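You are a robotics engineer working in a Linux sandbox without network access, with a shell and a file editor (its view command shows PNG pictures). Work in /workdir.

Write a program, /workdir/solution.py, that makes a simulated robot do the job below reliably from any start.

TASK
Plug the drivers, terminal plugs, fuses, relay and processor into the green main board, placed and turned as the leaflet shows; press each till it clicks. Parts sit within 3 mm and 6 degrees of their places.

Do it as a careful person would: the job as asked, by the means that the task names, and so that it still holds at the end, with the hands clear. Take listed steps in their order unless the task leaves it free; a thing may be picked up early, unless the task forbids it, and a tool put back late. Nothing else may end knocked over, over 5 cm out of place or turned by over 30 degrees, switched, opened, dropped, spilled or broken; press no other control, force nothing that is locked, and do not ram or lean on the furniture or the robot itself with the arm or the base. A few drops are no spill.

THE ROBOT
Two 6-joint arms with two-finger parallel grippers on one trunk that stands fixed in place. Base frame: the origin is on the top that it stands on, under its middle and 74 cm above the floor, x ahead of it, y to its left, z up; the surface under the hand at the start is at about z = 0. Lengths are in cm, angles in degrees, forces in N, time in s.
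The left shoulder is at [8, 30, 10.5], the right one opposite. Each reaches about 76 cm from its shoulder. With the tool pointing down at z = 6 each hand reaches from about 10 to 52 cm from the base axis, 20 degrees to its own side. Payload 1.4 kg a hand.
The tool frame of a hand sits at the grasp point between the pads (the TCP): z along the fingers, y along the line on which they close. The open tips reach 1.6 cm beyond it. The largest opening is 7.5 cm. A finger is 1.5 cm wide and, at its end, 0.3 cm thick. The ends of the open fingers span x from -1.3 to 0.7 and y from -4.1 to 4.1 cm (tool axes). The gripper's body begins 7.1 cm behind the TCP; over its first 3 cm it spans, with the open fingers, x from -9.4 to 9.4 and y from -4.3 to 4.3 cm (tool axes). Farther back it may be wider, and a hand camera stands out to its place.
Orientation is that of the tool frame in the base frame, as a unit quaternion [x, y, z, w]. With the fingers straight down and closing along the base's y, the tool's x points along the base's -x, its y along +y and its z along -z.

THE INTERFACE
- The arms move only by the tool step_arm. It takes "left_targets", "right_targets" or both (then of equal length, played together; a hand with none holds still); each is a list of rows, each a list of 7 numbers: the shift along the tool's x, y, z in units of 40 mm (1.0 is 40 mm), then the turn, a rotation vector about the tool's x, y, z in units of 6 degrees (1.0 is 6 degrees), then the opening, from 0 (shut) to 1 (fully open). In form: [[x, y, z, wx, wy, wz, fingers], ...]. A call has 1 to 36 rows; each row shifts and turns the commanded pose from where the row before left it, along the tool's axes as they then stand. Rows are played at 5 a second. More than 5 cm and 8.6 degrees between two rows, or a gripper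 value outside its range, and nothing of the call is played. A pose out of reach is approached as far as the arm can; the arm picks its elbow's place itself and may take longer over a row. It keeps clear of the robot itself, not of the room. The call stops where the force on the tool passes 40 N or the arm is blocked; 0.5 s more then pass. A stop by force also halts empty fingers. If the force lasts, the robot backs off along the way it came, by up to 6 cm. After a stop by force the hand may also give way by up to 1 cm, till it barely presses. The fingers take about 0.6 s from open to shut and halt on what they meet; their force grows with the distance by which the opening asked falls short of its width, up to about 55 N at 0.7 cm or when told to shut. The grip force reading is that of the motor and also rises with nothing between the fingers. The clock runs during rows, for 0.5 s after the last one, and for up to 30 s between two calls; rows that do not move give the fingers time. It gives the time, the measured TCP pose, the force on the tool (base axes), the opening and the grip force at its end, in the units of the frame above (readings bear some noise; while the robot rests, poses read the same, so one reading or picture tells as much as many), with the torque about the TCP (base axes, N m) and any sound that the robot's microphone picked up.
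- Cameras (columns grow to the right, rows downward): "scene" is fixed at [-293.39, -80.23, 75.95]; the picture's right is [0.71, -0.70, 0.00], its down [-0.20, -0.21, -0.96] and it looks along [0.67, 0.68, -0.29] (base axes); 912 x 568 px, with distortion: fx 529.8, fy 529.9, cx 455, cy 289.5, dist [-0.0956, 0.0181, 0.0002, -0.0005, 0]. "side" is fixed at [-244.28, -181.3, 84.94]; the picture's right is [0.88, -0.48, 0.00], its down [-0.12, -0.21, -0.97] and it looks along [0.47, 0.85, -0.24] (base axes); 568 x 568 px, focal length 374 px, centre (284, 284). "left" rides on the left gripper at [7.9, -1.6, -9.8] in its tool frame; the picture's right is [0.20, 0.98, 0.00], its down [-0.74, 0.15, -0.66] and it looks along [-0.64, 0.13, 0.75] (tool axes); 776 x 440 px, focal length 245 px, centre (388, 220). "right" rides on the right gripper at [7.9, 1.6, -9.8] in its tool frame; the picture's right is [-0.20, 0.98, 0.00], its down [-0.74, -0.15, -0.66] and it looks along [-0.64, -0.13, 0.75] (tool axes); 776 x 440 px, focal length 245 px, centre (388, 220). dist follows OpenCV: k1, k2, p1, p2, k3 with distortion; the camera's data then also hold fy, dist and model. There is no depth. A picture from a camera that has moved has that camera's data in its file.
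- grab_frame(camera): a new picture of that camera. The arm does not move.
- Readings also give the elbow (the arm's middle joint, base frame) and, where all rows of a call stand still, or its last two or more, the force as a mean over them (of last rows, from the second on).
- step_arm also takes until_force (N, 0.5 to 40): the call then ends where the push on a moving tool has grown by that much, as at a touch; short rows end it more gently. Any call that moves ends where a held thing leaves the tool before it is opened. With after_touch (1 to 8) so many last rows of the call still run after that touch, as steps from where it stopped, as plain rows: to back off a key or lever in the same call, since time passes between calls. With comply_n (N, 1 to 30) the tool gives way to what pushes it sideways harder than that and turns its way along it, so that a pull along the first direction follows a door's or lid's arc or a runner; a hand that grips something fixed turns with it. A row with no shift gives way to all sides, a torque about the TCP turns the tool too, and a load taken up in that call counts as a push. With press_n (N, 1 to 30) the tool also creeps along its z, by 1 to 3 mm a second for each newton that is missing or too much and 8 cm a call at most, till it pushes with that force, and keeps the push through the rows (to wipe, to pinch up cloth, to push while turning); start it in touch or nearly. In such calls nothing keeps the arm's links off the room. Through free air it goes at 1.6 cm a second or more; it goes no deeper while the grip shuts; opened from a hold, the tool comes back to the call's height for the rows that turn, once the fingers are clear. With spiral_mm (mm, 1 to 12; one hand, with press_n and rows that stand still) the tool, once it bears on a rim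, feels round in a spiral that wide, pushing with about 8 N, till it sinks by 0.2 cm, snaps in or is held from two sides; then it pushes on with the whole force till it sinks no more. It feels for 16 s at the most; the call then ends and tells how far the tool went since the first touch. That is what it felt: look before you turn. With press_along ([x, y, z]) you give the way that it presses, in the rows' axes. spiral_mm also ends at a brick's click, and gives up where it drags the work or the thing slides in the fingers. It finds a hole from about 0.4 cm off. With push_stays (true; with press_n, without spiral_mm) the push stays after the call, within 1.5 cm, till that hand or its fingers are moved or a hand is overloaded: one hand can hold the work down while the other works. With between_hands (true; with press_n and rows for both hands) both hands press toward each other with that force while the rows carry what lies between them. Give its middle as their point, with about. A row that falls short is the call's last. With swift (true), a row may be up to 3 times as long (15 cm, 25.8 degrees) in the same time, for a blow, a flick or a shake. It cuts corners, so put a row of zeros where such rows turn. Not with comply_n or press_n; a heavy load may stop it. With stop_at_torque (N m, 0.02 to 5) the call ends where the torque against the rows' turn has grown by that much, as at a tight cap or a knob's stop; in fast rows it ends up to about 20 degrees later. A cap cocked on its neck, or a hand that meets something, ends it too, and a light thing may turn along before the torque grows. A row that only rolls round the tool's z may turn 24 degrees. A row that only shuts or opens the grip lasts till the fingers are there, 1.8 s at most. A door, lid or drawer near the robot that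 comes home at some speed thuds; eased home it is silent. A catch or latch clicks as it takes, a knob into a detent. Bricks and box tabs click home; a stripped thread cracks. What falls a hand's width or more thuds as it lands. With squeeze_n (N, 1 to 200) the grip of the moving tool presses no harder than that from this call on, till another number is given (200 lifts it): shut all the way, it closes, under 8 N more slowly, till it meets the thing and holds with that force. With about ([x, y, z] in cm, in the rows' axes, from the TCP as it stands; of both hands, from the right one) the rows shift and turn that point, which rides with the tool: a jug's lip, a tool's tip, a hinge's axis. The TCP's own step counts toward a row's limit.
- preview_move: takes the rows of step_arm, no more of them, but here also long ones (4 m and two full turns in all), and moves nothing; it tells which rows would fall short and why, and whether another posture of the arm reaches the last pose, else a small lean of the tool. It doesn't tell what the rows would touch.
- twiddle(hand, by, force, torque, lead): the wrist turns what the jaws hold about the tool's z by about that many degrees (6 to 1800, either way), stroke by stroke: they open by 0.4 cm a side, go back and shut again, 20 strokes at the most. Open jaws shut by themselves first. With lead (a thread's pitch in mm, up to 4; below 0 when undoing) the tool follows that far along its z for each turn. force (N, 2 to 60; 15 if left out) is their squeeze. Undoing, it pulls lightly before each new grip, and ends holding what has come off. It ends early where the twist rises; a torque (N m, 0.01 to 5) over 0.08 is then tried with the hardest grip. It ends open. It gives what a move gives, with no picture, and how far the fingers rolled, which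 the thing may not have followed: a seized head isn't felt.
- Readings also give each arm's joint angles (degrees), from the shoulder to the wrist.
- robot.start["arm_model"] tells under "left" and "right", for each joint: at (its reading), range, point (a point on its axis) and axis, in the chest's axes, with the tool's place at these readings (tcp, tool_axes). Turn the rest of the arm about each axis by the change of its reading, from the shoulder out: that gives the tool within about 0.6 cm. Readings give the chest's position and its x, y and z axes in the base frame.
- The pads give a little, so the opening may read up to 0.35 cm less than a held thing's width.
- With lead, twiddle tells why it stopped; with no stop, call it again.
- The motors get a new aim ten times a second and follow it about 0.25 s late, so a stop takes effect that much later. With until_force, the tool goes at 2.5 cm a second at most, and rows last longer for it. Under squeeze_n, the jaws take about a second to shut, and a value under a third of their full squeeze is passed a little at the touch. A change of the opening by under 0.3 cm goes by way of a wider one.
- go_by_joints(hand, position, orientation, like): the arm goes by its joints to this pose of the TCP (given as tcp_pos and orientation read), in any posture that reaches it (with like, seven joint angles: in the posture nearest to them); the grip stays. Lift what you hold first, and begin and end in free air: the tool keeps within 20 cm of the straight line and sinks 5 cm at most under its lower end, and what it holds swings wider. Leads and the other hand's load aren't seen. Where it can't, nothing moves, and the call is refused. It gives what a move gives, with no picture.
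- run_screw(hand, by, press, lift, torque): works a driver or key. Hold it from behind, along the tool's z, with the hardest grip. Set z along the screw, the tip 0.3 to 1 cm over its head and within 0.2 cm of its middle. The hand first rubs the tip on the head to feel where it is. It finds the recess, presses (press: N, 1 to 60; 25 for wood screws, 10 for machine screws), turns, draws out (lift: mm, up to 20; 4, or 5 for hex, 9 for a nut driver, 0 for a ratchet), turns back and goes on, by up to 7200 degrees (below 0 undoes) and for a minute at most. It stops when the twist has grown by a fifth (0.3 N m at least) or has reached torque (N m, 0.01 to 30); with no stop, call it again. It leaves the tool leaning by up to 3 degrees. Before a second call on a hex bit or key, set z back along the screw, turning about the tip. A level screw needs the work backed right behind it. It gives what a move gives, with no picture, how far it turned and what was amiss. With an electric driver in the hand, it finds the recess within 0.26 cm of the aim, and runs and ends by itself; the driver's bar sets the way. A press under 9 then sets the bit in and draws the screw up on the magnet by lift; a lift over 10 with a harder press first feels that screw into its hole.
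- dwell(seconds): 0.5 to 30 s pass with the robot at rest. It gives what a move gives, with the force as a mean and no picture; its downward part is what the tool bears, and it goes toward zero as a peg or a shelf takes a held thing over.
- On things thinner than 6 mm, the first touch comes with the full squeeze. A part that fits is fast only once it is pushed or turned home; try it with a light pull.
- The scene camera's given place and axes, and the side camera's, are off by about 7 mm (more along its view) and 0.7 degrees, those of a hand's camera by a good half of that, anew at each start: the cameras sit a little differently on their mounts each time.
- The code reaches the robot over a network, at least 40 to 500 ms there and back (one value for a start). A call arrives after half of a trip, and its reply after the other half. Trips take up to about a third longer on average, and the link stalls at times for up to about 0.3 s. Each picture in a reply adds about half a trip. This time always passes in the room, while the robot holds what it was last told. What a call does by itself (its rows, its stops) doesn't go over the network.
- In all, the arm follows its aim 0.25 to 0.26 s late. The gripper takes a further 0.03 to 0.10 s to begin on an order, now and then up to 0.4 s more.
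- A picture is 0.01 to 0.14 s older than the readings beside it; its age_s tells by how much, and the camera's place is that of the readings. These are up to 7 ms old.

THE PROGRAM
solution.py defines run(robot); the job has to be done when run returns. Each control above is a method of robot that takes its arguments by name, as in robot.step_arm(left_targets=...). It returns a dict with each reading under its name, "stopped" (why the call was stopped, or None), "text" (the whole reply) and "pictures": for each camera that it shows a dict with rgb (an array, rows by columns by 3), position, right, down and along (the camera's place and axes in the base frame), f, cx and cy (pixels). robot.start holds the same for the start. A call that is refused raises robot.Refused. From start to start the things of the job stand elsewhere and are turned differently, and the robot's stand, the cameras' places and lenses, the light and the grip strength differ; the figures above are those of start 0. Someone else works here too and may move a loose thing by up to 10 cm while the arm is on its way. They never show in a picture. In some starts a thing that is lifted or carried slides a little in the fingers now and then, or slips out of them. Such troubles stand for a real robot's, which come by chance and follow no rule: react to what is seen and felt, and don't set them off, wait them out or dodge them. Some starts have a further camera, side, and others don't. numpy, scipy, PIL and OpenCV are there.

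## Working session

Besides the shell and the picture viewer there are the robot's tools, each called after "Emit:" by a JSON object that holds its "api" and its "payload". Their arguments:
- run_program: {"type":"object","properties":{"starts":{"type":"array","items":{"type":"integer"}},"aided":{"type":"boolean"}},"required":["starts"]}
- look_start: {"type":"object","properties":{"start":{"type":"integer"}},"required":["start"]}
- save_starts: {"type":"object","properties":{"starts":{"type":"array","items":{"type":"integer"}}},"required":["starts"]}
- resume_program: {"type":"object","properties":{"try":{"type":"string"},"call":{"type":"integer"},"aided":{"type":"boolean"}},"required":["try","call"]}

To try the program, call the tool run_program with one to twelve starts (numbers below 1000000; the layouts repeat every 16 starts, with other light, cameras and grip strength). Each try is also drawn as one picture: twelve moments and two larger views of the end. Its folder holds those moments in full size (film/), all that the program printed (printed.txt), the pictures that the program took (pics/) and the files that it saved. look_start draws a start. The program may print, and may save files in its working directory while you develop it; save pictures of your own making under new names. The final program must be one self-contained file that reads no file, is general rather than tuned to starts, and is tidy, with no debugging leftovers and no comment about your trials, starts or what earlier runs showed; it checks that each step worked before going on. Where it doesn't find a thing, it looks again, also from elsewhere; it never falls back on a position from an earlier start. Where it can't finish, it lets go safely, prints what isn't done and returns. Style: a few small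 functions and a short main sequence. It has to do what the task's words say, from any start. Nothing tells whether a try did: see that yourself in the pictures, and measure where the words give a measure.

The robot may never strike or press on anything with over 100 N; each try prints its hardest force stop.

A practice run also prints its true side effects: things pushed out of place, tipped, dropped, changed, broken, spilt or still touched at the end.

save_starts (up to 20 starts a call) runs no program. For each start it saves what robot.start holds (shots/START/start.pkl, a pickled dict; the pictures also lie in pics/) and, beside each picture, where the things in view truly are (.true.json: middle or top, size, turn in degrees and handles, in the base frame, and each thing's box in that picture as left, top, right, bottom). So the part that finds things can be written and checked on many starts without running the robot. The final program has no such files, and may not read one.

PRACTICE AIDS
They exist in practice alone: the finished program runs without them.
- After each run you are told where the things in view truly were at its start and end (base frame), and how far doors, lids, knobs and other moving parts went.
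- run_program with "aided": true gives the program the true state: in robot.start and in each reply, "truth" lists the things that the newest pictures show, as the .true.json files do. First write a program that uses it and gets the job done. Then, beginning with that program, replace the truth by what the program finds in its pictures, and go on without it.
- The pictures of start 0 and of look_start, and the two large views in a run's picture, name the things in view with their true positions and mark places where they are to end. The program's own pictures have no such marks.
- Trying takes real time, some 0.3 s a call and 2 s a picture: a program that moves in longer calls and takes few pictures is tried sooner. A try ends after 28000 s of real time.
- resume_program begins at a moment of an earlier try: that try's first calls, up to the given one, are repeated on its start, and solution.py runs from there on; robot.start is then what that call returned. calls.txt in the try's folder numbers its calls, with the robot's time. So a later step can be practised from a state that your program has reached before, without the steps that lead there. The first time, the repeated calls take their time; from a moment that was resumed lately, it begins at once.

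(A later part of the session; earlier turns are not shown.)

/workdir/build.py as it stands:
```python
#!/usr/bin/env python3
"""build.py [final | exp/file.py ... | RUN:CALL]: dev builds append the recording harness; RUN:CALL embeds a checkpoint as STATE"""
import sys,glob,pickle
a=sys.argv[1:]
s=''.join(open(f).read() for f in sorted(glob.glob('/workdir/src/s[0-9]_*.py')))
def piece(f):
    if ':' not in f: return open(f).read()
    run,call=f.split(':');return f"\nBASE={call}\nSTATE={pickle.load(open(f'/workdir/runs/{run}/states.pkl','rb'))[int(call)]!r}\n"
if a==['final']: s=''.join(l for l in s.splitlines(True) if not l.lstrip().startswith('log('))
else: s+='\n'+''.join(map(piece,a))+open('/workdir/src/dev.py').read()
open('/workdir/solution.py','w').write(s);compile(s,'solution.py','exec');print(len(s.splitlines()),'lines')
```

```bash
cd /workdir && cat src/s1_geom.py && sed -n 1,54p src/s4_vision.py && sed -n 101,357p src/s4_vision.py
```

```text
"""Plugs the sixteen parts of the axis drive unit into its main board.

The hand cameras find every thing by comparing pictures with box models. The main board also serves to
calibrate the arm. Each part is gripped, laid down anew if it lies badly, lined up over its socket by sight,
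pressed home and checked. Lengths are in cm, angles in degrees, poses are 4 x 4 matrices in the base frame.
"""
import re
from collections import Counter
from contextlib import contextmanager, suppress
from copy import copy
from dataclasses import dataclass, replace
from functools import cache
from itertools import product

import cv2
import numpy as np
from numpy.lib.stride_tricks import sliding_window_view
from scipy.ndimage import maximum_filter
from scipy.optimize import least_squares
from scipy.spatial import ConvexHull
from scipy.spatial.transform import Rotation


class Setback(Exception):
    """A step did not work out; the part has to be looked at afresh."""


# ---------------------------------------------------------------- poses

def shift(x=0., y=0., z=0.):
    offset = np.stack(np.broadcast_arrays(x, y, z), -1)
    pose = np.tile(np.eye(4), offset.shape[:-1] + (1, 1))
    pose[..., :3, 3] = offset
    return pose


def spin(axis, angle):
    i, j = {'x': (1, 2), 'y': (2, 0), 'z': (0, 1)}[axis]
    cos, sin = np.cos(np.radians(angle)), np.sin(np.radians(angle))
    pose = shift(0 * cos)
    pose[..., i, i], pose[..., i, j], pose[..., j, i], pose[..., j, j] = cos, -sin, sin, cos
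    return pose


def from_vector(vector):
    """The pose of a shift and a rotation vector."""
    pose = shift(*vector[:3])
    pose[:3, :3] = Rotation.from_rotvec(vector[3:], degrees=True).as_matrix()
    return pose


def inverse(pose):
    return np.linalg.inv(pose)


def carry(pose, points):
    return np.asarray(points) @ np.swapaxes(pose[..., :3, :3], -1, -2) + pose[..., None, :3, 3]


def gap(a, b):
    """Shift and rotation vector, along the outer axes, that lead from pose a to pose b."""
    return np.r_[b[:3, 3] - a[:3, 3], Rotation.from_matrix(b[:3, :3] @ a[:3, :3].T).as_rotvec(degrees=True)]


def nudge(pose, vector):
    """The opposite of gap."""
    return shift(*pose[:3, 3]) @ from_vector(vector) @ shift(*-pose[:3, 3]) @ pose


def angle_between(a, b):
    return np.degrees(np.arccos(np.clip(((a[..., :3, :3] * b[..., :3, :3]).sum((-1, -2)) - 1) / 2, -1, 1)))


def distance(a, b):
    return np.linalg.norm(a[..., :3, 3] - b[..., :3, 3], axis=-1)


def heading(vector):
    return np.degrees(np.arctan2(vector[..., 1], vector[..., 0]))


def unit(vector):
    return vector / np.linalg.norm(vector, axis=-1, keepdims=True)


def levelled(pose):
    return shift(*pose[:2, 3]) @ spin('z', heading(pose[:3, 0]))


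def upended(up):
    """A turn that brings this direction onto the z axis."""
    return spin('y', -np.degrees(np.arccos(np.clip(up[..., 2], -1, 1)))) @ spin('z', -heading(up))


def around(point, radius):
    """The point, and others near it on its level."""
    return point + np.stack(combinations(*[np.linspace(-radius, radius, 3)] * 2, [0]), -1)


def combinations(*ranges):
    return [grid.ravel() for grid in np.meshgrid(*ranges, indexing='ij')]


DOWN = spin('y', 180)
CHANCE = np.random.default_rng(0)


# ---------------------------------------------------------------- pictures

FOCAL, CENTRE, FRAME = 244.6, np.array([387.5, 219.5]), (0, 0, 776, 440)


def camera_pose(picture):
    pose = shift(*picture['position'])
    pose[:3, :3] = Rotation.from_matrix(np.transpose([picture[axis] for axis in ('right', 'down', 'along')])).as_matrix()
    return pose


def project(points):
    return points[..., :2] / np.maximum(points[..., 2:], .3) * FOCAL + CENTRE


def sample(image, pixels):
    """The image's values at these places, and zero outside it."""
    u, v = np.moveaxis(np.rint(pixels).astype(int), -1, 0)
    inside = (u >= 0) & (v >= 0) & (u < image.shape[1]) & (v < image.shape[0])
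    return (image[v * inside, u * inside].T * inside.T).T


def blur(image, sigma):
    return cv2.GaussianBlur(image, (0, 0), sigma)


def grow(image, radius):
    return cv2.dilate(image, cv2.getStructuringElement(cv2.MORPH_ELLIPSE, (2 * radius + 1, 2 * radius + 1)))


def open_view(mount, width, margin):
    """One where the hand's camera looks past the hand, else zero."""
    hidden = np.zeros(FRAME[:1:-1], np.uint8)
    pieces = [finger[i:i + 2].reshape(-1, 3) for finger in finger_points(width) for i in range(len(FINGER) - 1)]
    for piece in (*pieces, list(product((-9.6, 1.1), (-4.7, 4.7), (-7, -12)))):
        cv2.fillConvexPoly(hidden, cv2.convexHull(np.int32(project(carry(inverse(mount), piece)).round())), 1)
    return 1 - grow(hidden, margin)


@cache
def palette(white):
    """For each paint and each colour code, how well the colour suits the paint, from zero to one."""
    colours = np.float32(np.stack(combinations(*[np.arange(1.5, 256, 4)] * 3), -1) / white)
    hue, saturation, brightness = cv2.cvtColor(colours[None], cv2.COLOR_RGB2HSV)[0].T

    def within(values, low, high, soft):
        return np.clip(1 + np.minimum(values - low, high - values) / soft, 0, 1)

    return np.array([within((hue + 35) % 360 - 35, h0, h1, 9) * within(saturation, s0, s1, .13)
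                     * within(brightness, v0, v1, .05 + .25 * brightness) for h0, h1, s0, s1, v0, v1 in PAINTS.values()])




def sharpness(camera, view, points):
    """How well a camera shows each of these points on the table; zero where it does not."""
    local = carry(inverse(camera), points)
    return sample(view, project(local)) * (40 * camera[..., 2, 3, None] / (local ** 2).sum(-1)) ** 2


def sharpest(shots, points, count):
    """The shots that show these points best."""
    ranked = sorted(((np.sqrt(sharpness(shot.camera, shot.open, points)).mean(), shot) for shot in shots), key=lambda pair: -pair[0])
    return [shot for value, shot in ranked[:count] if value > .3 * ranked[0][0]]


def crop(image, window):
    return image[window[1]:window[3], window[0]:window[2]]


# ---------------------------------------------------------------- comparing pictures with the boxes

def render(things, camera, window=FRAME, fine=1):
    """For each pixel, or each of fine x fine parts of it: the depth, and the face (3 x paint + axis, or -1)."""
    u, v = (np.float32((np.arange(window[i] * fine, window[i + 2] * fine) + .5) / fine - .5 - CENTRE[i]) / FOCAL
            for i in (0, 1))
    depth, face = np.full((len(v), len(u)), np.inf, np.float32), np.full((len(v), len(u)), -1, np.int16)
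    for thing in things:
        pose = inverse(camera) @ thing.pose
        axes, eye = np.float32(pose[:3, :3, None, None]), inverse(pose)[:3, 3]
        slope = 1 / (axes[0] * u + (axes[1] * v[:, None] + axes[2]) + 1e-12)
        pixels = np.maximum((project(carry(pose, corners(thing.boxes))) - window[:2] + .5) * fine, 0).astype(int)
        for block, (u0, v0), (u1, v1) in zip(thing.boxes, pixels.min(1), pixels.max(1) + 1):
            area = np.s_[..., v0:v1, u0:u1]
            low, high = (np.float32(side - eye)[:, None, None] * slope[area] for side in (block[:3], block[3:6]))
            entry = np.minimum(low, high)
            near = entry.max(0)
            hit = (near <= np.maximum(low, high).min(0)) & (near < depth[area]) & (near > 0)
            np.copyto(depth[area], near, where=hit)
            np.copyto(face[area], np.where(entry[2] == near, np.int16(2), entry[1] == near) + np.int16(3 * block[6]), where=hit)
    return depth, face


def smooth(image, weight, sigma):
    return blur(image * weight[..., None], sigma) / (blur(weight, sigma)[..., None] + 1e-6)


def imitate(seen, usable, face, fine):
    """Paints the faces in the colours that they have in the picture, before what surrounds them there."""
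    def shrink(image):
        return cv2.resize(image, usable.shape[::-1], interpolation=cv2.INTER_AREA)

    cover = shrink(np.float32(face >= 0))
    ground = (1 - cover)[..., None] * smooth(seen, (1 - grow(np.ceil(cover), 2)) * usable, 2.5)
    faces = face[fine // 2::fine, fine // 2::fine]
    inside = (faces >= 0) & (usable > 0)
    colours = np.zeros((3 * len(PAINTS) + 1, 3), np.float32)
    counts = np.bincount(faces[inside], minlength=len(colours))[:, None]
    for _ in range(3):
        rest = (seen - blur(shrink(colours[face]) + ground, .75))[inside]
        colours += np.stack([np.bincount(faces[inside], channel, len(colours)) for channel in rest.T], 1) / (counts + 1)
    return blur(shrink(colours[face]) + ground, .75)


def accounted(shot, faces, window=FRAME, slack=4):
    """For each pixel, how well these faces and the table account for its colour."""
    paints, codes = np.where(faces < 0, PAINT['table'], faces // 3), shot.codes(window)
    return np.max([palette(shot.white)[paint][codes] * grow(np.uint8(paints == paint), slack) for paint in np.unique(paints)], 0, initial=slack / 16)


def compare(shot, thing, others, sigma, fine):
    """The normal equations for the nudge that makes the thing's edges meet those in the picture, the share of
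    the pattern there that the thing explains, and the area of colour that it alone accounts for."""
    window = shot.window(thing, 8)
    seen = crop(shot.rgb, window) / np.float32(shot.white)
    depth, face = render([thing], shot.camera, window, fine)
    depth, paints = -grow(-depth[fine // 2::fine, fine // 2::fine], 3), face[fine // 2::fine, fine // 2::fine] // 3
    behind, backdrop = render(others, shot.camera, window)
    hidden = -grow(-behind, 2) < depth - .7
    usable = np.float32(crop(shot.open, window) * ~(hidden & (depth < 1e3)))
    weight = usable * (depth < 1e3) * (depth > 6)
    drawn, seen = (smooth(image, weight, sigma) - smooth(image, weight, 3 * sigma + 2)
                   for image in (imitate(seen, usable, face, fine), seen))
    contrast = grow((drawn ** 2).sum(2), 2)
    edges = (weight > 0) & (contrast > .001)
    if edges.sum() < 30:
        return np.zeros((6, 7)), 0., 0.
    ray = np.c_[(np.argwhere(edges)[:, ::-1] + window[:2] - CENTRE) / FOCAL, np.ones(edges.sum())]
    across, down = (cv2.Sobel(drawn, -1, *order, scale=FOCAL / 8)[edges] for order in ((1, 0), (0, 1)))
    slope = np.stack([across, down, -across * ray[:, :1] - down * ray[:, 1:2]], 2) / depth[edges][:, None, None]
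    slope = -slope @ shot.camera[:3, :3].T
    lever = carry(shot.camera, ray * depth[edges][:, None]) - thing.pose[:3, 3]
    rest = (seen - drawn)[edges]
    rows = np.concatenate([slope, np.radians(np.cross(lever[:, None], slope)), rest[..., None]], 2)
    misfit = (rest ** 2).sum(1)
    rows = (rows / np.sqrt(1 + misfit / (3 * np.median(misfit) + contrast[edges] / 4))[:, None, None]).reshape(-1, 7)
    gain = (accounted(shot, 3 * paints, window, 1) - accounted(shot, backdrop, window)) * usable
    area = gain[paints >= 0] @ depth[paints >= 0] ** 3 / FOCAL ** 2 / distance(shot.camera, thing.pose)
    return rows[:, :6].T @ rows, 1 - misfit.sum() / (seen[edges] ** 2).sum(), area


def fit(shots, thing, blurs, others=(), fine=2, stiffness=(.01, .01, .01, 1e-4, 1e-4, 1e-4)):
    """Moves a thing till it matches the pictures, each of which may show it slightly shifted."""
    start, slips = thing.pose, np.zeros((len(shots), 6)) + thing.slips
    tie = np.eye(6) * (15 if len(shots) > 1 else 1e7)
    for sigma in blurs:
        equations, shares, areas = map(np.array, zip(*(
            compare(shot, replace(thing, pose=nudge(thing.pose, slip)), others, sigma, fine) for shot, slip in zip(shots, slips))))
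        equations[..., 6:] += equations[..., :6] @ slips[..., None]
        give = np.linalg.solve(equations[..., :6] + tie, equations)
        total = (tie @ give).sum(0)
        step = np.linalg.solve(total[:, :6] + np.diag(stiffness), total[:, 6] + stiffness * gap(thing.pose, start))
        slips = give @ np.r_[-step, 1]
        thing = Thing(thing.kind, nudge(thing.pose, step), shares.mean(), areas.mean() / thing.size.prod() ** (2 / 3), slips, thing.boxes)
    return thing


# ---------------------------------------------------------------- finding the large things

CHART = np.stack(np.meshgrid(np.arange(-20, 100, .5), np.arange(-100, 100, .5), [0.], indexing='ij'), -1)[:, :, 0]


def locate(shots, marks, step=4, shun=None):
    """The level pose at which the marks (paint, point, weight) best lie on their paints, and how well they do."""
    charts = {}
    for paint in {paint for paint, _, _ in marks}:
        images = [(shot.likeness(paint) - .4) * shot.open for shot in shots]
        for z in {point[2] for name, point, _ in marks if name == paint}:
            pixels = [shot.pixels(CHART + [0, 0, z]) for shot in shots]
            charts[paint, z] = blur(sum(map(sample, images, pixels)) / np.float32(
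                .5 + sum(sample(shot.open, at) for shot, at in zip(shots, pixels))), 1)
    best = (-np.inf, None)
    for yaw in range(0, 360, step):
        score = sum(weight * np.roll(charts[paint, point[2]], np.int32(np.rint(-2 * carry(spin('z', yaw), [point])[0, :2])), (0, 1))
                    for paint, point, weight in marks) / sum(abs(weight) for _, _, weight in marks)
        if shun is not None:
            score[np.linalg.norm(CHART - shun[:3, 3], axis=-1) < 15] = -1
        if score.max() > best[0]:
            best = score.max(), shift(*CHART.reshape(-1, 3)[score.argmax()]) @ spin('z', yaw)
    return best[::-1]


BOARD_MARKS = [*((kind.split()[0], (x + dx, y + dy, 1.8), 2) for kind, x, y in SOCKETS if 'driver' in kind
                 for dx, dy in product((-1, 1), (-1.3, 1.3))),
               *((kind.split()[0], (x, y + dy, 1.8), 2) for kind, x, y in SOCKETS if 'fuse' in kind for dy in (-.6, .6)),
               *(('pcb', (x, y, 1.8), 1) for x in np.linspace(-13.2, 13.2, 7) for y in (-6.7, .4, 4.3, 6.7)),
               *(('pcb', (x, y, 1.8), -1) for x, y in [*product((-11, -4, 4, 11), (-8.5, 8.5)), *product((-15, 15), (-5, 0, 5))])]
BOARD_POINTS = np.array([point for _, point, _ in BOARD_MARKS])
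TRAY_MARKS = [*(('teal', (x, y, 1), 1) for x in (-6.7, 0, 6.7) for y in (-11.7, -5.5, 0, 5.5, 11.7)),
              *(('teal', (x, y, 1), -1) for x, y in [*product((-8.3, 8.3), (-11, -4, 4, 11)), *product((-6, 0, 6), (-13.3, 13.3))])]
# Dark pictures, pale pictures and bare paper on the leaflet, by the way up its leaning sheet.
LEAFLET_PRINT = {25.3: 'o  ....   .....  ....  o', 21.3: 'o  ##### . ooo . oooo  o', 17.5: 'o  ..... ...     ....  o',
                 13.0: 'o  ooooo . ooooooooooo o', 9.0: 'o    ..........        o', 5.0: 'o ooooo . #####  ##### o'}
LEAFLET_MARKS = [(paint, (2 * column - 23, .454 * up - 9.5, .891 * up), weight)
                 for up, row in LEAFLET_PRINT.items() for column, sign in enumerate(row)
                 for paint, weight in {'#': [('slate', 4)], 'o': [('paper', -1), ('slate', -.5)],
                                       '.': [('paper', 1), ('slate', -1)], ' ': []}[sign]]


# ---------------------------------------------------------------- finding the parts

def hints(shots, things, kind):
    """A chart of where the colour of this kind shows in a small patch that nothing known accounts for."""
    paint = dict(plug='green', relay='black', processor='purple').get(kind, kind.split()[0])
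    points, sums = CHART + [0, 0, 1.4], np.zeros(CHART.shape)
    for shot in shots:
        usual = accounted(shot, render(things, shot.camera)[1])
        layers = np.dstack([np.maximum(shot.likeness(paint) - usual, 0), 1 - usual, np.ones_like(usual)])
        sums += sample(blur(layers, 2), shot.pixels(points)) * np.sqrt(sharpness(shot.camera, shot.open, points))[..., None]
    own, strange = np.moveaxis(sums[..., :2] / (sums[..., 2:] + .3), 2, 0)
    return (blur(own, 2.5) - blur(own, 7)) * (1 - blur(strange, 8)) * (4 if kind == 'processor' else 1)


@cache
def rests(kind, rock=6.5):
    """The directions of a part that point up when it rests on a level surface and may be rocked by that angle."""
    hull = ConvexHull(corners(MODELS[kind][np.ptp(corners(MODELS[kind]), axis=1).prod(1) > .1]).reshape(-1, 3))
    ups = unit(np.unique(-hull.equations[:, :3].round(3) + 0, axis=0))
    rocked = spin('z', np.arange(0, 360, 45)[:, None, None]) @ upended(ups)
    heights = -carry(spin('x', np.array([[0], [2 * rock]])) @ rocked, hull.points - body_middle(kind))[..., 2].min(-1)
    return ups[(heights[:, 1] > heights[:, 0]).all(0)]


def sketches(kind, poses, rays):
    """The face (or -1) that each ray meets, for a part in each of many poses before the camera."""
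    back = np.float32(inverse(poses))
    eye, slope = back[:, :3, 3].T[..., None], 1 / (np.moveaxis(back[:, :3, :3], 1, 0) @ np.float32(rays.T) + 1e-9)
    depth, faces = np.full(slope.shape[1:], np.inf, np.float32), np.full(slope.shape[1:], -1, np.int8)
    for block in np.float32(MODELS[kind]):
        low, high = (block[:3, None, None] - eye) * slope, (block[3:6, None, None] - eye) * slope
        entry = np.minimum(low, high)
        near = entry.max(0)
        hit = (near <= np.maximum(low, high).min(0)) & (near < depth)
        np.copyto(depth, near, where=hit)
        np.copyto(faces, np.where(entry[2] == near, np.int8(2), entry[1] == near) + np.int8(3 * block[6]), where=hit)
    return faces


def resemblance(shot, things, kind, point, turns, places):
    """How well a part's colours and edges suit a picture that faces the point, for each turn and place."""
    cell = np.linalg.norm(Thing(kind, None).size) / 26 / np.linalg.norm(point - shot.camera[:3, 3])
    rays = np.stack(np.meshgrid(*[np.arange(-29, 30) * cell] * 2, [1], indexing='ij'), -1)[:, :, 0]
    faces = sketches(kind, inverse(shot.camera) @ shift(*point) @ turns, rays[15:-15, 15:-15].reshape(-1, 3)).reshape(-1, 29, 29)
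    colours, codes, usual, visible = (sample(image, project(rays)) for image in (
        np.log(blur(shot.rgb, .8) + 25.), shot.codes(), accounted(shot, render(things, shot.camera)[1]), shot.open))
    layers = [(faces // 3 == paint, palette(shot.white)[paint][codes] - usual) for paint in np.unique(np.int8(MODELS[kind][:, 6]))]
    for step in ((0, 1), (1, 0), (1, 1), (1, -1)):
        contrast = np.minimum(np.abs(colours - np.roll(colours, step, (0, 1))).max(2) / .25, 1)
        layers.append((faces != np.roll(faces, step, (1, 2)), .4 * (contrast - .4)))
    exact = sum(np.float32(sketch.reshape(-1, 841)) @ sliding_window_view(np.float32(image * visible), (29, 29)).reshape(-1, 841).T
                for sketch, image in layers).reshape(-1, 31, 31)
    u, v = np.int32(np.clip((shot.pixels(places) - CENTRE) / FOCAL / cell + 15.5, 0, 30)).T
    return (exact + 2 * maximum_filter(exact, (1, 3, 3)) + 2 * maximum_filter(exact, (1, 5, 5)))[:, u, v]


def guesses(shots, things, kind, point, count):
    """The few poses near a point, among all turns, in which a part best resembles the pictures."""
    steps = np.arange(60)
    ups = np.vstack([rests(kind), (spin('z', 137.5 * steps) @ spin('y', np.degrees(np.arccos(1 - (steps + .5) / 30))))[:, :3, 2]])
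    turns = (spin('z', np.arange(0, 360, 15)[:, None]) @ upended(ups) @ shift(*-Thing(kind, np.eye(4)).middle)).reshape(-1, 4, 4)
    places = point + np.stack(combinations(*[np.arange(-1.8, 1.9, .2)] * 2, np.arange(-1.2, 1.5, .2)), -1)
    score = sum(resemblance(shot, things, kind, point, turns, places) for shot in shots)
    best, where = score.max(1), score.argmax(1)
    for _ in range(count):
        turn = best.argmax()
        yield Thing(kind, shift(*places[where[turn]]) @ turns[turn])
        best[np.min([angle_between(turns, turns[turn] @ spin('z', half)) for half in (0, 180)], 0) < 25] = -np.inf


def likenesses(kind):
    """The turns of a part about its upright that little but its marks tell apart."""
    return spin('z', np.arange(0, 360, dict(plug=180, processor=180, relay=90).get(kind, 360)))


def tongue_edges(shots, part):
    """How crisply the outline of a part's tongue shows."""
    steps, length = 0, 20
    for shot, slip in zip(shots, part.slips):
        window, shown = shot.window(part, 10), replace(part, pose=nudge(part.pose, slip))
        body, whole = (np.float32(render([replace(shown, boxes=part.boxes[:n])], shot.camera, window)[1] >= 0) for n in (1, 2))
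        image = np.log(crop(shot.rgb, window) + np.float32(20))
        outward = np.gradient(blur(whole, 1)) * ((1 - grow(body, 4)) * crop(shot.open, window))
        steps += np.abs((np.gradient(blur(image, .8) - blur(image, 2.5), axis=(0, 1)) * outward[..., None]).sum(0)).max(2).sum()
        length += np.linalg.norm(outward, axis=0).sum()
    return steps / length


def recognise(shots, things, kind, point):
    """The part of this kind that best matches the pictures near a point."""
    shots = [shot.facing(point) for shot in shots]
    parts = sorted((fit(shots, guess, (4, 3, 2, 2, 1.5, 1), things) for guess in guesses(shots, things, kind, point, 7)), key=merit)
    for count, blurs in ((3, (2, 1.5, 1, 1, .7)), (1, (.7, .7))):
        parts = sorted((fit(shots, replace(part, pose=part.pose @ turn), blurs, things)
                        for part in parts[-count:] for turn in likenesses(kind)), key=merit)
    if 'fuse' not in kind:
        return parts[-1]
    flipped = replace(parts[-1], pose=parts[-1].pose @ shift(*2 * body_middle(kind)) @ spin('x', 180))
    return max(parts[-1], fit(shots, flipped, (1, .7, .7), things), key=lambda part: (
        merit(part) + 20 * tongue_edges(shots, part) - (part.pose[2, 2] < -.5) - 2 * (part.pose[2, 3] < -.4)))
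```

```bash
cd /workdir && cp -r src src_v6 && ./build.py final && python3 unused.py; grep -n "log(\|describe\|traceback\|checkpoint\|verdict" solution.py; wc solution.py
```

```text
1735 lines
unused def run
undefined {'setback'}
767:        np.log(blur(shot.rgb, .8) + 25.), shot.codes(), accounted(shot, render(things, shot.camera)[1]), shot.open))
803:        image = np.log(crop(shot.rgb, window) + np.float32(20))
 1735 11330 89903 solution.py
```

Emit:
{"api": "run_program", "payload": {"starts": [48,49,50,51,52,53,54,55]}}

```text
start 48: the program ran to its end; ended at 1536 s after 698 calls; force stops 0; side effects: none; picture: runs/041_start48/film.png
truly, at the start (base frame, cm): green main board middle [39.7, 21.1, 1.4], turned 133.0 degrees; motor driver middle [43.5, 45.5, 1.2], turned -7.0 degrees; motor driver middle [54.9, 29.8, 1.2], turned -103.0 degrees; motor driver middle [45.9, 34.3, 1.2], turned -149.0 degrees; motor driver middle [75.9, 38.9, 1.2], turned -29.0 degrees; motor driver middle [73.5, 32.0, 1.2], turned 137.0 degrees; motor driver middle [71.1, 40.8, 1.1], turned 171.0 degrees; terminal plug middle [60.2, 14.3, 0.7], turned -49.0 degrees; plug-in fuse middle [55.5, 11.6, 0.4], turned 167.0 degrees; plug-in fuse middle [66.2, 35.2, 1.8], turned -55.0 degrees; drive unit parts board middle [59.2, 39.1, 1.0], turned -135.0 degrees; drive unit parts board middle [23.1, 3.0, 1.0], turned -135.0 degrees; drive unit leaflet middle [62.1, -2.1, 13.3], turned -133.0 degrees
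truly, at the end (base frame, cm): green main board middle [39.7, 21.1, 1.4], turned 133.0 degrees; motor driver middle [31.9, 28.9, 3.2], turned 133.0 degrees; motor driver middle [34.9, 25.6, 3.2], turned 133.0 degrees; processor module middle [37.2, 30.8, 3.0], turned 132.0 degrees; drive unit parts board middle [59.2, 39.1, 1.0], turned -135.0 degrees; drive unit parts board middle [23.1, 3.0, 1.0], turned -135.0 degrees; drive unit leaflet middle [62.1, -2.1, 13.3], turned -133.0 degrees
truly, parts that move: brown mailer left inner wall turns from 90 (shut) to 0 (open) degrees: 0 at the start, 0 to 0 on the way, 0 at the end; brown mailer left outer wall turns from 90 (shut) to 0 (open) degrees: -0 at the start, -0 to -0 on the way, -0 at the end; brown mailer lid turns from 90 (shut) to 0 (open) degrees: -0 at the start, -0 to -0 on the way, -0 at the end; brown mailer left lid wing turns from 90 (shut) to 0 (open) degrees: 0 at the start, 0 to 0 on the way, 0 at the end
16 of 16 parts are plugged in.

start 49: the program ran to its end; ended at 1618 s after 613 calls; force stops 0; side effects: none; picture: runs/041_start49/film.png
truly, at the start (base frame, cm): green main board middle [38.1, 23.1, 1.4], turned -138.0 degrees; motor driver middle [65.5, 46.3, 1.2], turned 133.0 degrees; motor driver middle [55.8, 44.3, 2.1], turned 74.0 degrees; motor driver middle [60.0, 54.7, 1.2], turned 166.0 degrees; motor driver middle [40.7, 45.5, 1.2], turned -129.0 degrees; motor driver middle [35.6, 40.1, 1.2], turned 134.0 degrees; motor driver middle [51.1, 53.2, 1.2], turned 14.0 degrees; terminal plug middle [10.5, 2.8, 1.3], turned 105.0 degrees; terminal plug middle [46.6, 8.0, 1.3], turned -44.0 degrees; terminal plug middle [37.3, -2.9, 1.3], turned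 -157.0 degrees; terminal plug middle [18.3, 21.8, 1.3], turned 97.0 degrees; terminal plug middle [32.6, -7.8, 1.3], turned 93.0 degrees; terminal plug middle [11.2, 11.7, 1.3], turned -148.0 degrees; plug-in fuse middle [64.4, 25.7, 1.1], turned 177.0 degrees; plug-in fuse middle [60.1, 24.7, 0.4], turned -31.0 degrees; power relay middle [40.1, 5.9, 1.6], turned -81.0 degrees
truly, at the end (base frame, cm): green main board middle [38.1, 23.1, 1.4], turned -138.0 degrees; motor driver middle [43.2, 27.3, 3.2], turned 42.0 degrees; motor driver middle [36.7, 21.4, 3.2], turned 42.0 degrees; motor driver middle [30.2, 15.5, 3.2], turned 42.0 degrees; motor driver middle [46.5, 30.2, 3.2], turned -137.0 degrees; motor driver middle [40.0, 24.3, 3.2], turned 42.0 degrees; motor driver middle [33.5, 18.4, 3.2], turned 42.0 degrees; terminal plug middle [37.1, 14.4, 3.2], turned -138.0 degrees; terminal plug middle [43.6, 20.3, 3.2], turned -138.0 degrees; terminal plug middle [33.8, 11.4, 3.2], turned -138.0 degrees; terminal plug middle [46.9, 23.3, 3.2], turned -137.0 degrees; terminal plug middle [40.3, 17.4, 3.2], turned -138.0 degrees; terminal plug middle [50.1, 26.3, 3.2], turned -138.0 degrees; plug-in fuse middle [42.8, 33.9, 3.4], turned 42.0 degrees; plug-in fuse middle [38.9, 30.3, 3.4], turned -138.0 degrees; power relay middle [34.2, 26.2, 3.6], turned -138.0 degrees
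16 of 16 parts are plugged in.

start 50: the program ran to its end; ended at 1539 s after 644 calls; force stops 0; side effects: none; picture: runs/041_start50/film.png
truly, at the start (base frame, cm): green main board middle [41.0, 21.5, 1.4], turned -136.0 degrees; motor driver middle [50.9, 13.6, 1.2], turned 143.0 degrees; motor driver middle [64.5, 19.1, 1.2], turned 67.0 degrees; motor driver middle [73.9, 29.6, 1.2], turned 25.0 degrees; motor driver middle [51.9, 48.3, 2.2], turned 155.0 degrees; motor driver middle [39.2, 43.1, 1.2], turned 113.0 degrees; motor driver middle [60.7, 51.8, 1.2], turned -85.0 degrees; terminal plug middle [45.5, 0.4, 1.3], turned -145.0 degrees; terminal plug middle [49.1, 2.8, 1.3], turned -20.0 degrees; terminal plug middle [21.6, 14.3, 0.7], turned -138.0 degrees; terminal plug middle [34.6, 39.7, 1.3], turned -110.0 degrees; plug-in fuse middle [70.9, 40.3, 0.4], turned -32.0 degrees; plug-in fuse middle [58.3, 19.1, 0.4], turned -20.0 degrees; power relay middle [14.3, -6.1, 1.6], turned 77.0 degrees; processor module middle [29.2, 33.9, 1.0], turned 100.0 degrees; drive unit parts board middle [59.2, 38.2, 1.0], turned -134.0 degrees
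truly, at the end (base frame, cm): green main board middle [41.0, 21.5, 1.4], turned -136.0 degrees; motor driver middle [49.2, 28.8, 3.2], turned -137.0 degrees; motor driver middle [39.6, 19.7, 3.2], turned 43.0 degrees; motor driver middle [33.3, 13.6, 3.2], turned 43.0 degrees; motor driver middle [46.0, 25.7, 3.2], turned 43.0 degrees; motor driver middle [42.8, 22.7, 3.2], turned 43.0 degrees; motor driver middle [36.5, 16.6, 3.2], turned -137.0 degrees; terminal plug middle [43.4, 15.8, 3.2], turned -136.0 degrees; terminal plug middle [40.2, 12.7, 3.2], turned -137.0 degrees; terminal plug middle [37.0, 9.7, 3.2], turned -136.0 degrees; terminal plug middle [46.6, 18.8, 3.2], turned -137.0 degrees; terminal plug middle [52.9, 24.8, 3.2], turned -137.0 degrees; terminal plug middle [49.8, 21.8, 3.2], turned -137.0 degrees; plug-in fuse middle [45.5, 32.4, 3.4], turned 44.0 degrees; plug-in fuse middle [41.6, 28.7, 3.4], turned -137.0 degrees; power relay middle [37.1, 24.4, 3.6], turned -137.0 degrees
16 of 16 parts are plugged in.

start 51: the program ran to its end; ended at 1679 s after 683 calls; force stops 0; side effects: none; picture: runs/041_start51/film.png
truly, at the start (base frame, cm): green main board middle [26.7, 34.0, 1.4], turned 134.0 degrees; motor driver middle [56.0, 59.0, 1.2], turned -49.0 degrees; motor driver middle [50.4, 30.5, 1.2], turned 45.0 degrees; motor driver middle [51.9, 61.9, 1.2], turned -129.0 degrees; motor driver middle [40.9, 39.1, 1.2], turned 21.0 degrees; terminal plug middle [25.4, -5.9, 1.3], turned 64.0 degrees; plug-in fuse middle [58.5, 28.0, 0.4], turned 28.0 degrees; power relay middle [41.2, 12.2, 1.6], turned -52.0 degrees; processor module middle [42.4, 21.9, 1.0], turned 17.0 degrees; drive unit parts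 board middle [14.0, 9.7, 1.0], turned -143.0 degrees; drive unit parts board middle [52.1, 46.2, 1.0], turned -135.0 degrees; drive unit leaflet middle [54.7, 7.1, 13.3], turned -134.0 degrees
truly, at the end (base frame, cm): green main board middle [26.7, 33.9, 1.4], turned 134.0 degrees; motor driver middle [21.8, 38.4, 3.2], turned 134.0 degrees; motor driver middle [18.7, 41.5, 3.2], turned 134.0 degrees; processor module middle [24.0, 43.6, 3.0], turned 134.0 degrees; drive unit parts board middle [52.1, 46.2, 1.0], turned -135.0 degrees; drive unit parts board middle [14.0, 9.8, 1.0], turned -143.0 degrees; drive unit leaflet middle [54.7, 7.1, 13.3], turned -134.0 degrees
truly, parts that move: brown mailer left inner wall turns from 90 (shut) to 0 (open) degrees: 0 at the start, 0 to 0 on the way, 0 at the end; brown mailer left front ear turns from 90 (shut) to 0 (open) degrees: -0 at the start, -0 to -0 on the way, -0 at the end
16 of 16 parts are plugged in.

start 52: the program ran to its end; ended at 1598 s after 664 calls; force stops 0; side effects: none; picture: runs/041_start52/film.png
truly, at the start (base frame, cm): green main board middle [33.0, -32.0, 1.4], turned -45.0 degrees; motor driver middle [45.1, -22.2, 1.2], turned -143.0 degrees; motor driver middle [31.7, -13.9, 1.2], turned 48.0 degrees; motor driver middle [16.7, -0.2, 1.7], turned -163.0 degrees; motor driver middle [20.8, -37.9, 1.2], turned -17.0 degrees; motor driver middle [24.4, 3.0, 1.2], turned -167.0 degrees; motor driver middle [11.6, -7.8, 2.2], turned 85.0 degrees; terminal plug middle [47.6, -62.8, 0.7], turned -75.0 degrees; terminal plug middle [59.0, -36.2, 2.3], turned 46.0 degrees; terminal plug middle [48.2, -54.0, 2.3], turned 129.0 degrees; terminal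 plug middle [38.2, -52.8, 1.3], turned 30.0 degrees; terminal plug middle [47.2, -50.1, 2.3], turned -131.0 degrees; terminal plug middle [59.5, -55.6, 0.7], turned -127.0 degrees; plug-in fuse middle [38.8, -18.0, 0.4], turned 77.0 degrees; plug-in fuse middle [16.8, -11.4, 1.4], turned -120.0 degrees; power relay middle [67.3, -36.9, 1.4], turned 143.0 degrees
truly, at the end (base frame, cm): green main board middle [33.0, -32.0, 1.4], turned -45.0 degrees; motor driver middle [28.7, -27.1, 3.2], turned -45.0 degrees; motor driver middle [34.9, -33.3, 3.2], turned -45.0 degrees; motor driver middle [41.1, -39.5, 3.2], turned 136.0 degrees; motor driver middle [25.5, -24.0, 3.2], turned 135.0 degrees; motor driver middle [38.0, -36.4, 3.2], turned 135.0 degrees; motor driver middle [31.7, -30.2, 3.2], turned -45.0 degrees; terminal plug middle [41.8, -32.6, 3.2], turned -45.0 degrees; terminal plug middle [38.7, -29.5, 3.2], turned -45.0 degrees; terminal plug middle [32.5, -23.3, 3.2], turned -46.0 degrees; terminal plug middle [35.6, -26.4, 3.2], turned -45.0 degrees; terminal plug middle [29.3, -20.1, 3.3], turned -45.0 degrees; terminal plug middle [44.9, -35.7, 3.2], turned -45.0 degrees; plug-in fuse middle [22.0, -27.8, 3.4], turned 135.0 degrees; plug-in fuse middle [25.8, -31.6, 3.4], turned 135.0 degrees; power relay middle [30.2, -36.0, 3.6], turned -45.0 degrees
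16 of 16 parts are plugged in.

start 53: the program ran to its end; ended at 1591 s after 645 calls; force stops 0; side effects: none; picture: runs/041_start53/film.png
truly, at the start (base frame, cm): green main board middle [31.6, 23.5, 1.4], turned -135.0 degrees; motor driver middle [58.3, 33.0, 2.2], turned -134.0 degrees; motor driver middle [45.3, 19.9, 1.2], turned 102.0 degrees; motor driver middle [50.2, 13.6, 1.2], turned -166.0 degrees; motor driver middle [43.1, 53.9, 1.2], turned -43.0 degrees; terminal plug middle [35.7, 2.3, 1.3], turned 107.0 degrees; plug-in fuse middle [70.0, 39.8, 0.4], turned 36.0 degrees; plug-in fuse middle [57.4, 24.6, 0.8], turned 71.0 degrees; power relay middle [13.4, -9.1, 1.6], turned 75.0 degrees; processor module middle [40.4, 10.2, 1.0], turned -173.0 degrees; drive unit parts board middle [51.4, 39.4, 1.0], turned -130.0 degrees; drive unit parts board middle [16.1, 3.0, 1.0], turned -135.0 degrees; drive unit leaflet middle [55.9, -2.2, 13.3], turned -137.0 degrees
truly, at the end (base frame, cm): green main board middle [31.6, 23.5, 1.4], turned -135.0 degrees; motor driver middle [30.3, 21.7, 3.2], turned 46.0 degrees; motor driver middle [36.5, 27.9, 3.2], turned -135.0 degrees; motor driver middle [27.2, 18.6, 3.2], turned 45.0 degrees; motor driver middle [39.6, 31.1, 3.2], turned -135.0 degrees; motor driver middle [33.5, 24.8, 3.2], turned -135.0 degrees; motor driver middle [24.1, 15.5, 3.2], turned -135.0 degrees; terminal plug middle [43.5, 27.2, 3.2], turned -135.0 degrees; terminal plug middle [34.2, 17.9, 3.2], turned -136.0 degrees; terminal plug middle [37.3, 21.0, 3.2], turned -135.0 degrees; terminal plug middle [40.4, 24.1, 3.2], turned -135.0 degrees; terminal plug middle [31.1, 14.8, 3.2],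 turned -135.0 degrees; plug-in fuse middle [35.9, 34.6, 3.4], turned 45.0 degrees; plug-in fuse middle [32.0, 30.7, 3.4], turned -135.0 degrees; power relay middle [27.6, 26.3, 3.6], turned -135.0 degrees; processor module middle [22.0, 20.7, 3.0], turned -135.0 degrees
truly, parts that move: brown mailer left lid wing turns from 90 (shut) to 0 (open) degrees: 0 at the start, 0 to 0 on the way, 0 at the end; brown mailer left front ear turns from 90 (shut) to 0 (open) degrees: -0 at the start, -0 to -0 on the way, -0 at the end; brown mailer left back ear turns from 90 (shut) to 0 (open) degrees: 0 at the start, 0 to 0 on the way, 0 at the end; brown mailer left outer wall turns from 90 (shut) to 0 (open) degrees: -0 at the start, -0 to -0 on the way, -0 at the end; brown mailer left inner wall turns from 90 (shut) to 0 (open) degrees: 0 at the start, 0 to 0 on the way, 0 at the end
16 of 16 parts are plugged in.

start 54: the program ran to its end; ended at 2413 s after 970 calls; force stops 0; side effects: none; picture: runs/041_start54/film.png
truly, at the start (base frame, cm): green main board middle [25.7, -31.0, 1.4], turned -90.0 degrees; motor driver middle [42.8, -30.7, 1.2], turned 78.0 degrees; motor driver middle [11.5, -17.1, 1.2], turned -126.0 degrees; motor driver middle [19.7, -7.3, 2.1], turned 160.0 degrees; motor driver middle [36.0, -3.5, 2.1], turned -138.0 degrees; motor driver middle [37.4, -14.6, 1.3], turned -1.0 degrees; motor driver middle [44.5, -6.6, 1.2], turned 143.0 degrees; terminal plug middle [44.8, -63.3, 1.3], turned -62.0 degrees; terminal plug middle [39.6, -63.1, 2.3], turned -33.0 degrees; terminal plug middle [38.3, -44.9, 1.3], turned -118.0 degrees; terminal plug middle [46.0, -51.4, 0.7], turned 92.0 degrees; terminal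 plug middle [38.5, -33.4, 1.3], turned -68.0 degrees; plug-in fuse middle [43.6, -18.6, 0.4], turned -143.0 degrees; plug-in fuse middle [13.0, 1.7, 0.4], turned -87.0 degrees; power relay middle [23.2, -47.5, 2.0], turned 78.0 degrees; processor module middle [23.1, -67.5, 1.0], turned -82.0 degrees
truly, at the end (base frame, cm): green main board middle [25.7, -31.0, 1.4], turned -90.0 degrees; motor driver middle [26.1, -20.0, 3.2], turned 90.0 degrees; motor driver middle [26.1, -33.2, 3.2], turned -90.0 degrees; motor driver middle [26.1, -37.6, 3.2], turned 90.0 degrees; motor driver middle [26.1, -24.4, 3.2], turned 90.0 degrees; motor driver middle [26.0, -42.0, 3.3], turned -89.0 degrees; motor driver middle [26.1, -28.8, 3.2], turned 90.0 degrees; terminal plug middle [31.5, -37.6, 3.2], turned -90.0 degrees; terminal plug middle [31.5, -24.4, 3.2], turned -90.0 degrees; terminal plug middle [31.5, -20.0, 3.2], turned -90.0 degrees; terminal plug middle [31.5, -42.0, 3.2], turned -90.0 degrees; terminal plug middle [31.5, -33.2, 3.2], turned -89.0 degrees; terminal plug middle [31.5, -28.8, 3.3], turned -90.0 degrees; power relay middle [20.9, -31.8, 3.6], turned -90.0 degrees; processor module middle [20.9, -39.8, 3.0], turned -90.0 degrees; drive unit parts board middle [29.2, -5.4, 1.0], turned -90.0 degrees
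Not done: the orange fuse for socket 14; the arm fell short
15 of 16 parts are plugged in.

start 55: the program ran to its end; ended at 1481 s after 636 calls; force stops 1, the hardest at 40 N; side effects: none; picture: runs/041_start55/film.png
truly, at the start (base frame, cm): green main board middle [29.2, 30.2, 1.4], turned 137.0 degrees; motor driver middle [72.3, 28.4, 1.2], turned 3.0 degrees; motor driver middle [51.7, 48.6, 2.2], turned -168.0 degrees; motor driver middle [66.3, 32.3, 2.2], turned -149.0 degrees; motor driver middle [55.2, 19.2, 1.2], turned -169.0 degrees; motor driver middle [44.1, 40.4, 1.2], turned 73.0 degrees; motor driver middle [49.9, 33.5, 1.2], turned -127.0 degrees; terminal plug middle [41.7, 1.0, 1.3], turned 29.0 degrees; terminal plug middle [35.0, -2.8, 2.3], turned -166.0 degrees; terminal plug middle [30.1, -1.5, 2.3], turned -47.0 degrees; terminal plug middle [42.5, -3.3, 1.3], turned -147.0 degrees; plug-in fuse middle [66.1, 25.8, 0.9], turned 171.0 degrees; power relay middle [11.7, 14.2, 1.6], turned 110.0 degrees; processor module middle [44.6, 8.6, 1.0], turned -150.0 degrees; drive unit parts board middle [59.2, 39.1, 1.0], turned -135.0 degrees; drive unit parts board middle [24.0, 3.3, 1.0], turned -135.0 degrees
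truly, at the end (base frame, cm): green main board middle [29.2, 30.2, 1.4], turned 137.0 degrees; motor driver middle [37.0, 22.4, 3.2], turned -43.0 degrees; motor driver middle [20.8, 37.3, 3.2], turned 137.0 degrees; motor driver middle [30.5, 28.4, 3.2], turned 138.0 degrees; motor driver middle [24.0, 34.3, 3.2], turned -42.0 degrees; processor module middle [25.9, 39.7, 3.0], turned 137.0 degrees; drive unit parts board middle [59.2, 39.1, 1.0], turned -135.0 degrees; drive unit parts board middle [24.0, 3.3, 1.0], turned -135.0 degrees; drive unit leaflet middle [56.6, -7.7, 13.3], turned -135.0 degrees
truly, parts that move: brown mailer left inner wall turns from 90 (shut) to 0 (open) degrees: 0 at the start, 0 to 0 on the way, 0 at the end; brown mailer left front ear turns from 90 (shut) to 0 (open) degrees: -0 at the start, -0 to -0 on the way, -0 at the end; brown mailer left outer wall turns from 90 (shut) to 0 (open) degrees: -0 at the start, -0 to -0 on the way, -0 at the end
16 of 16 parts are plugged in.
```

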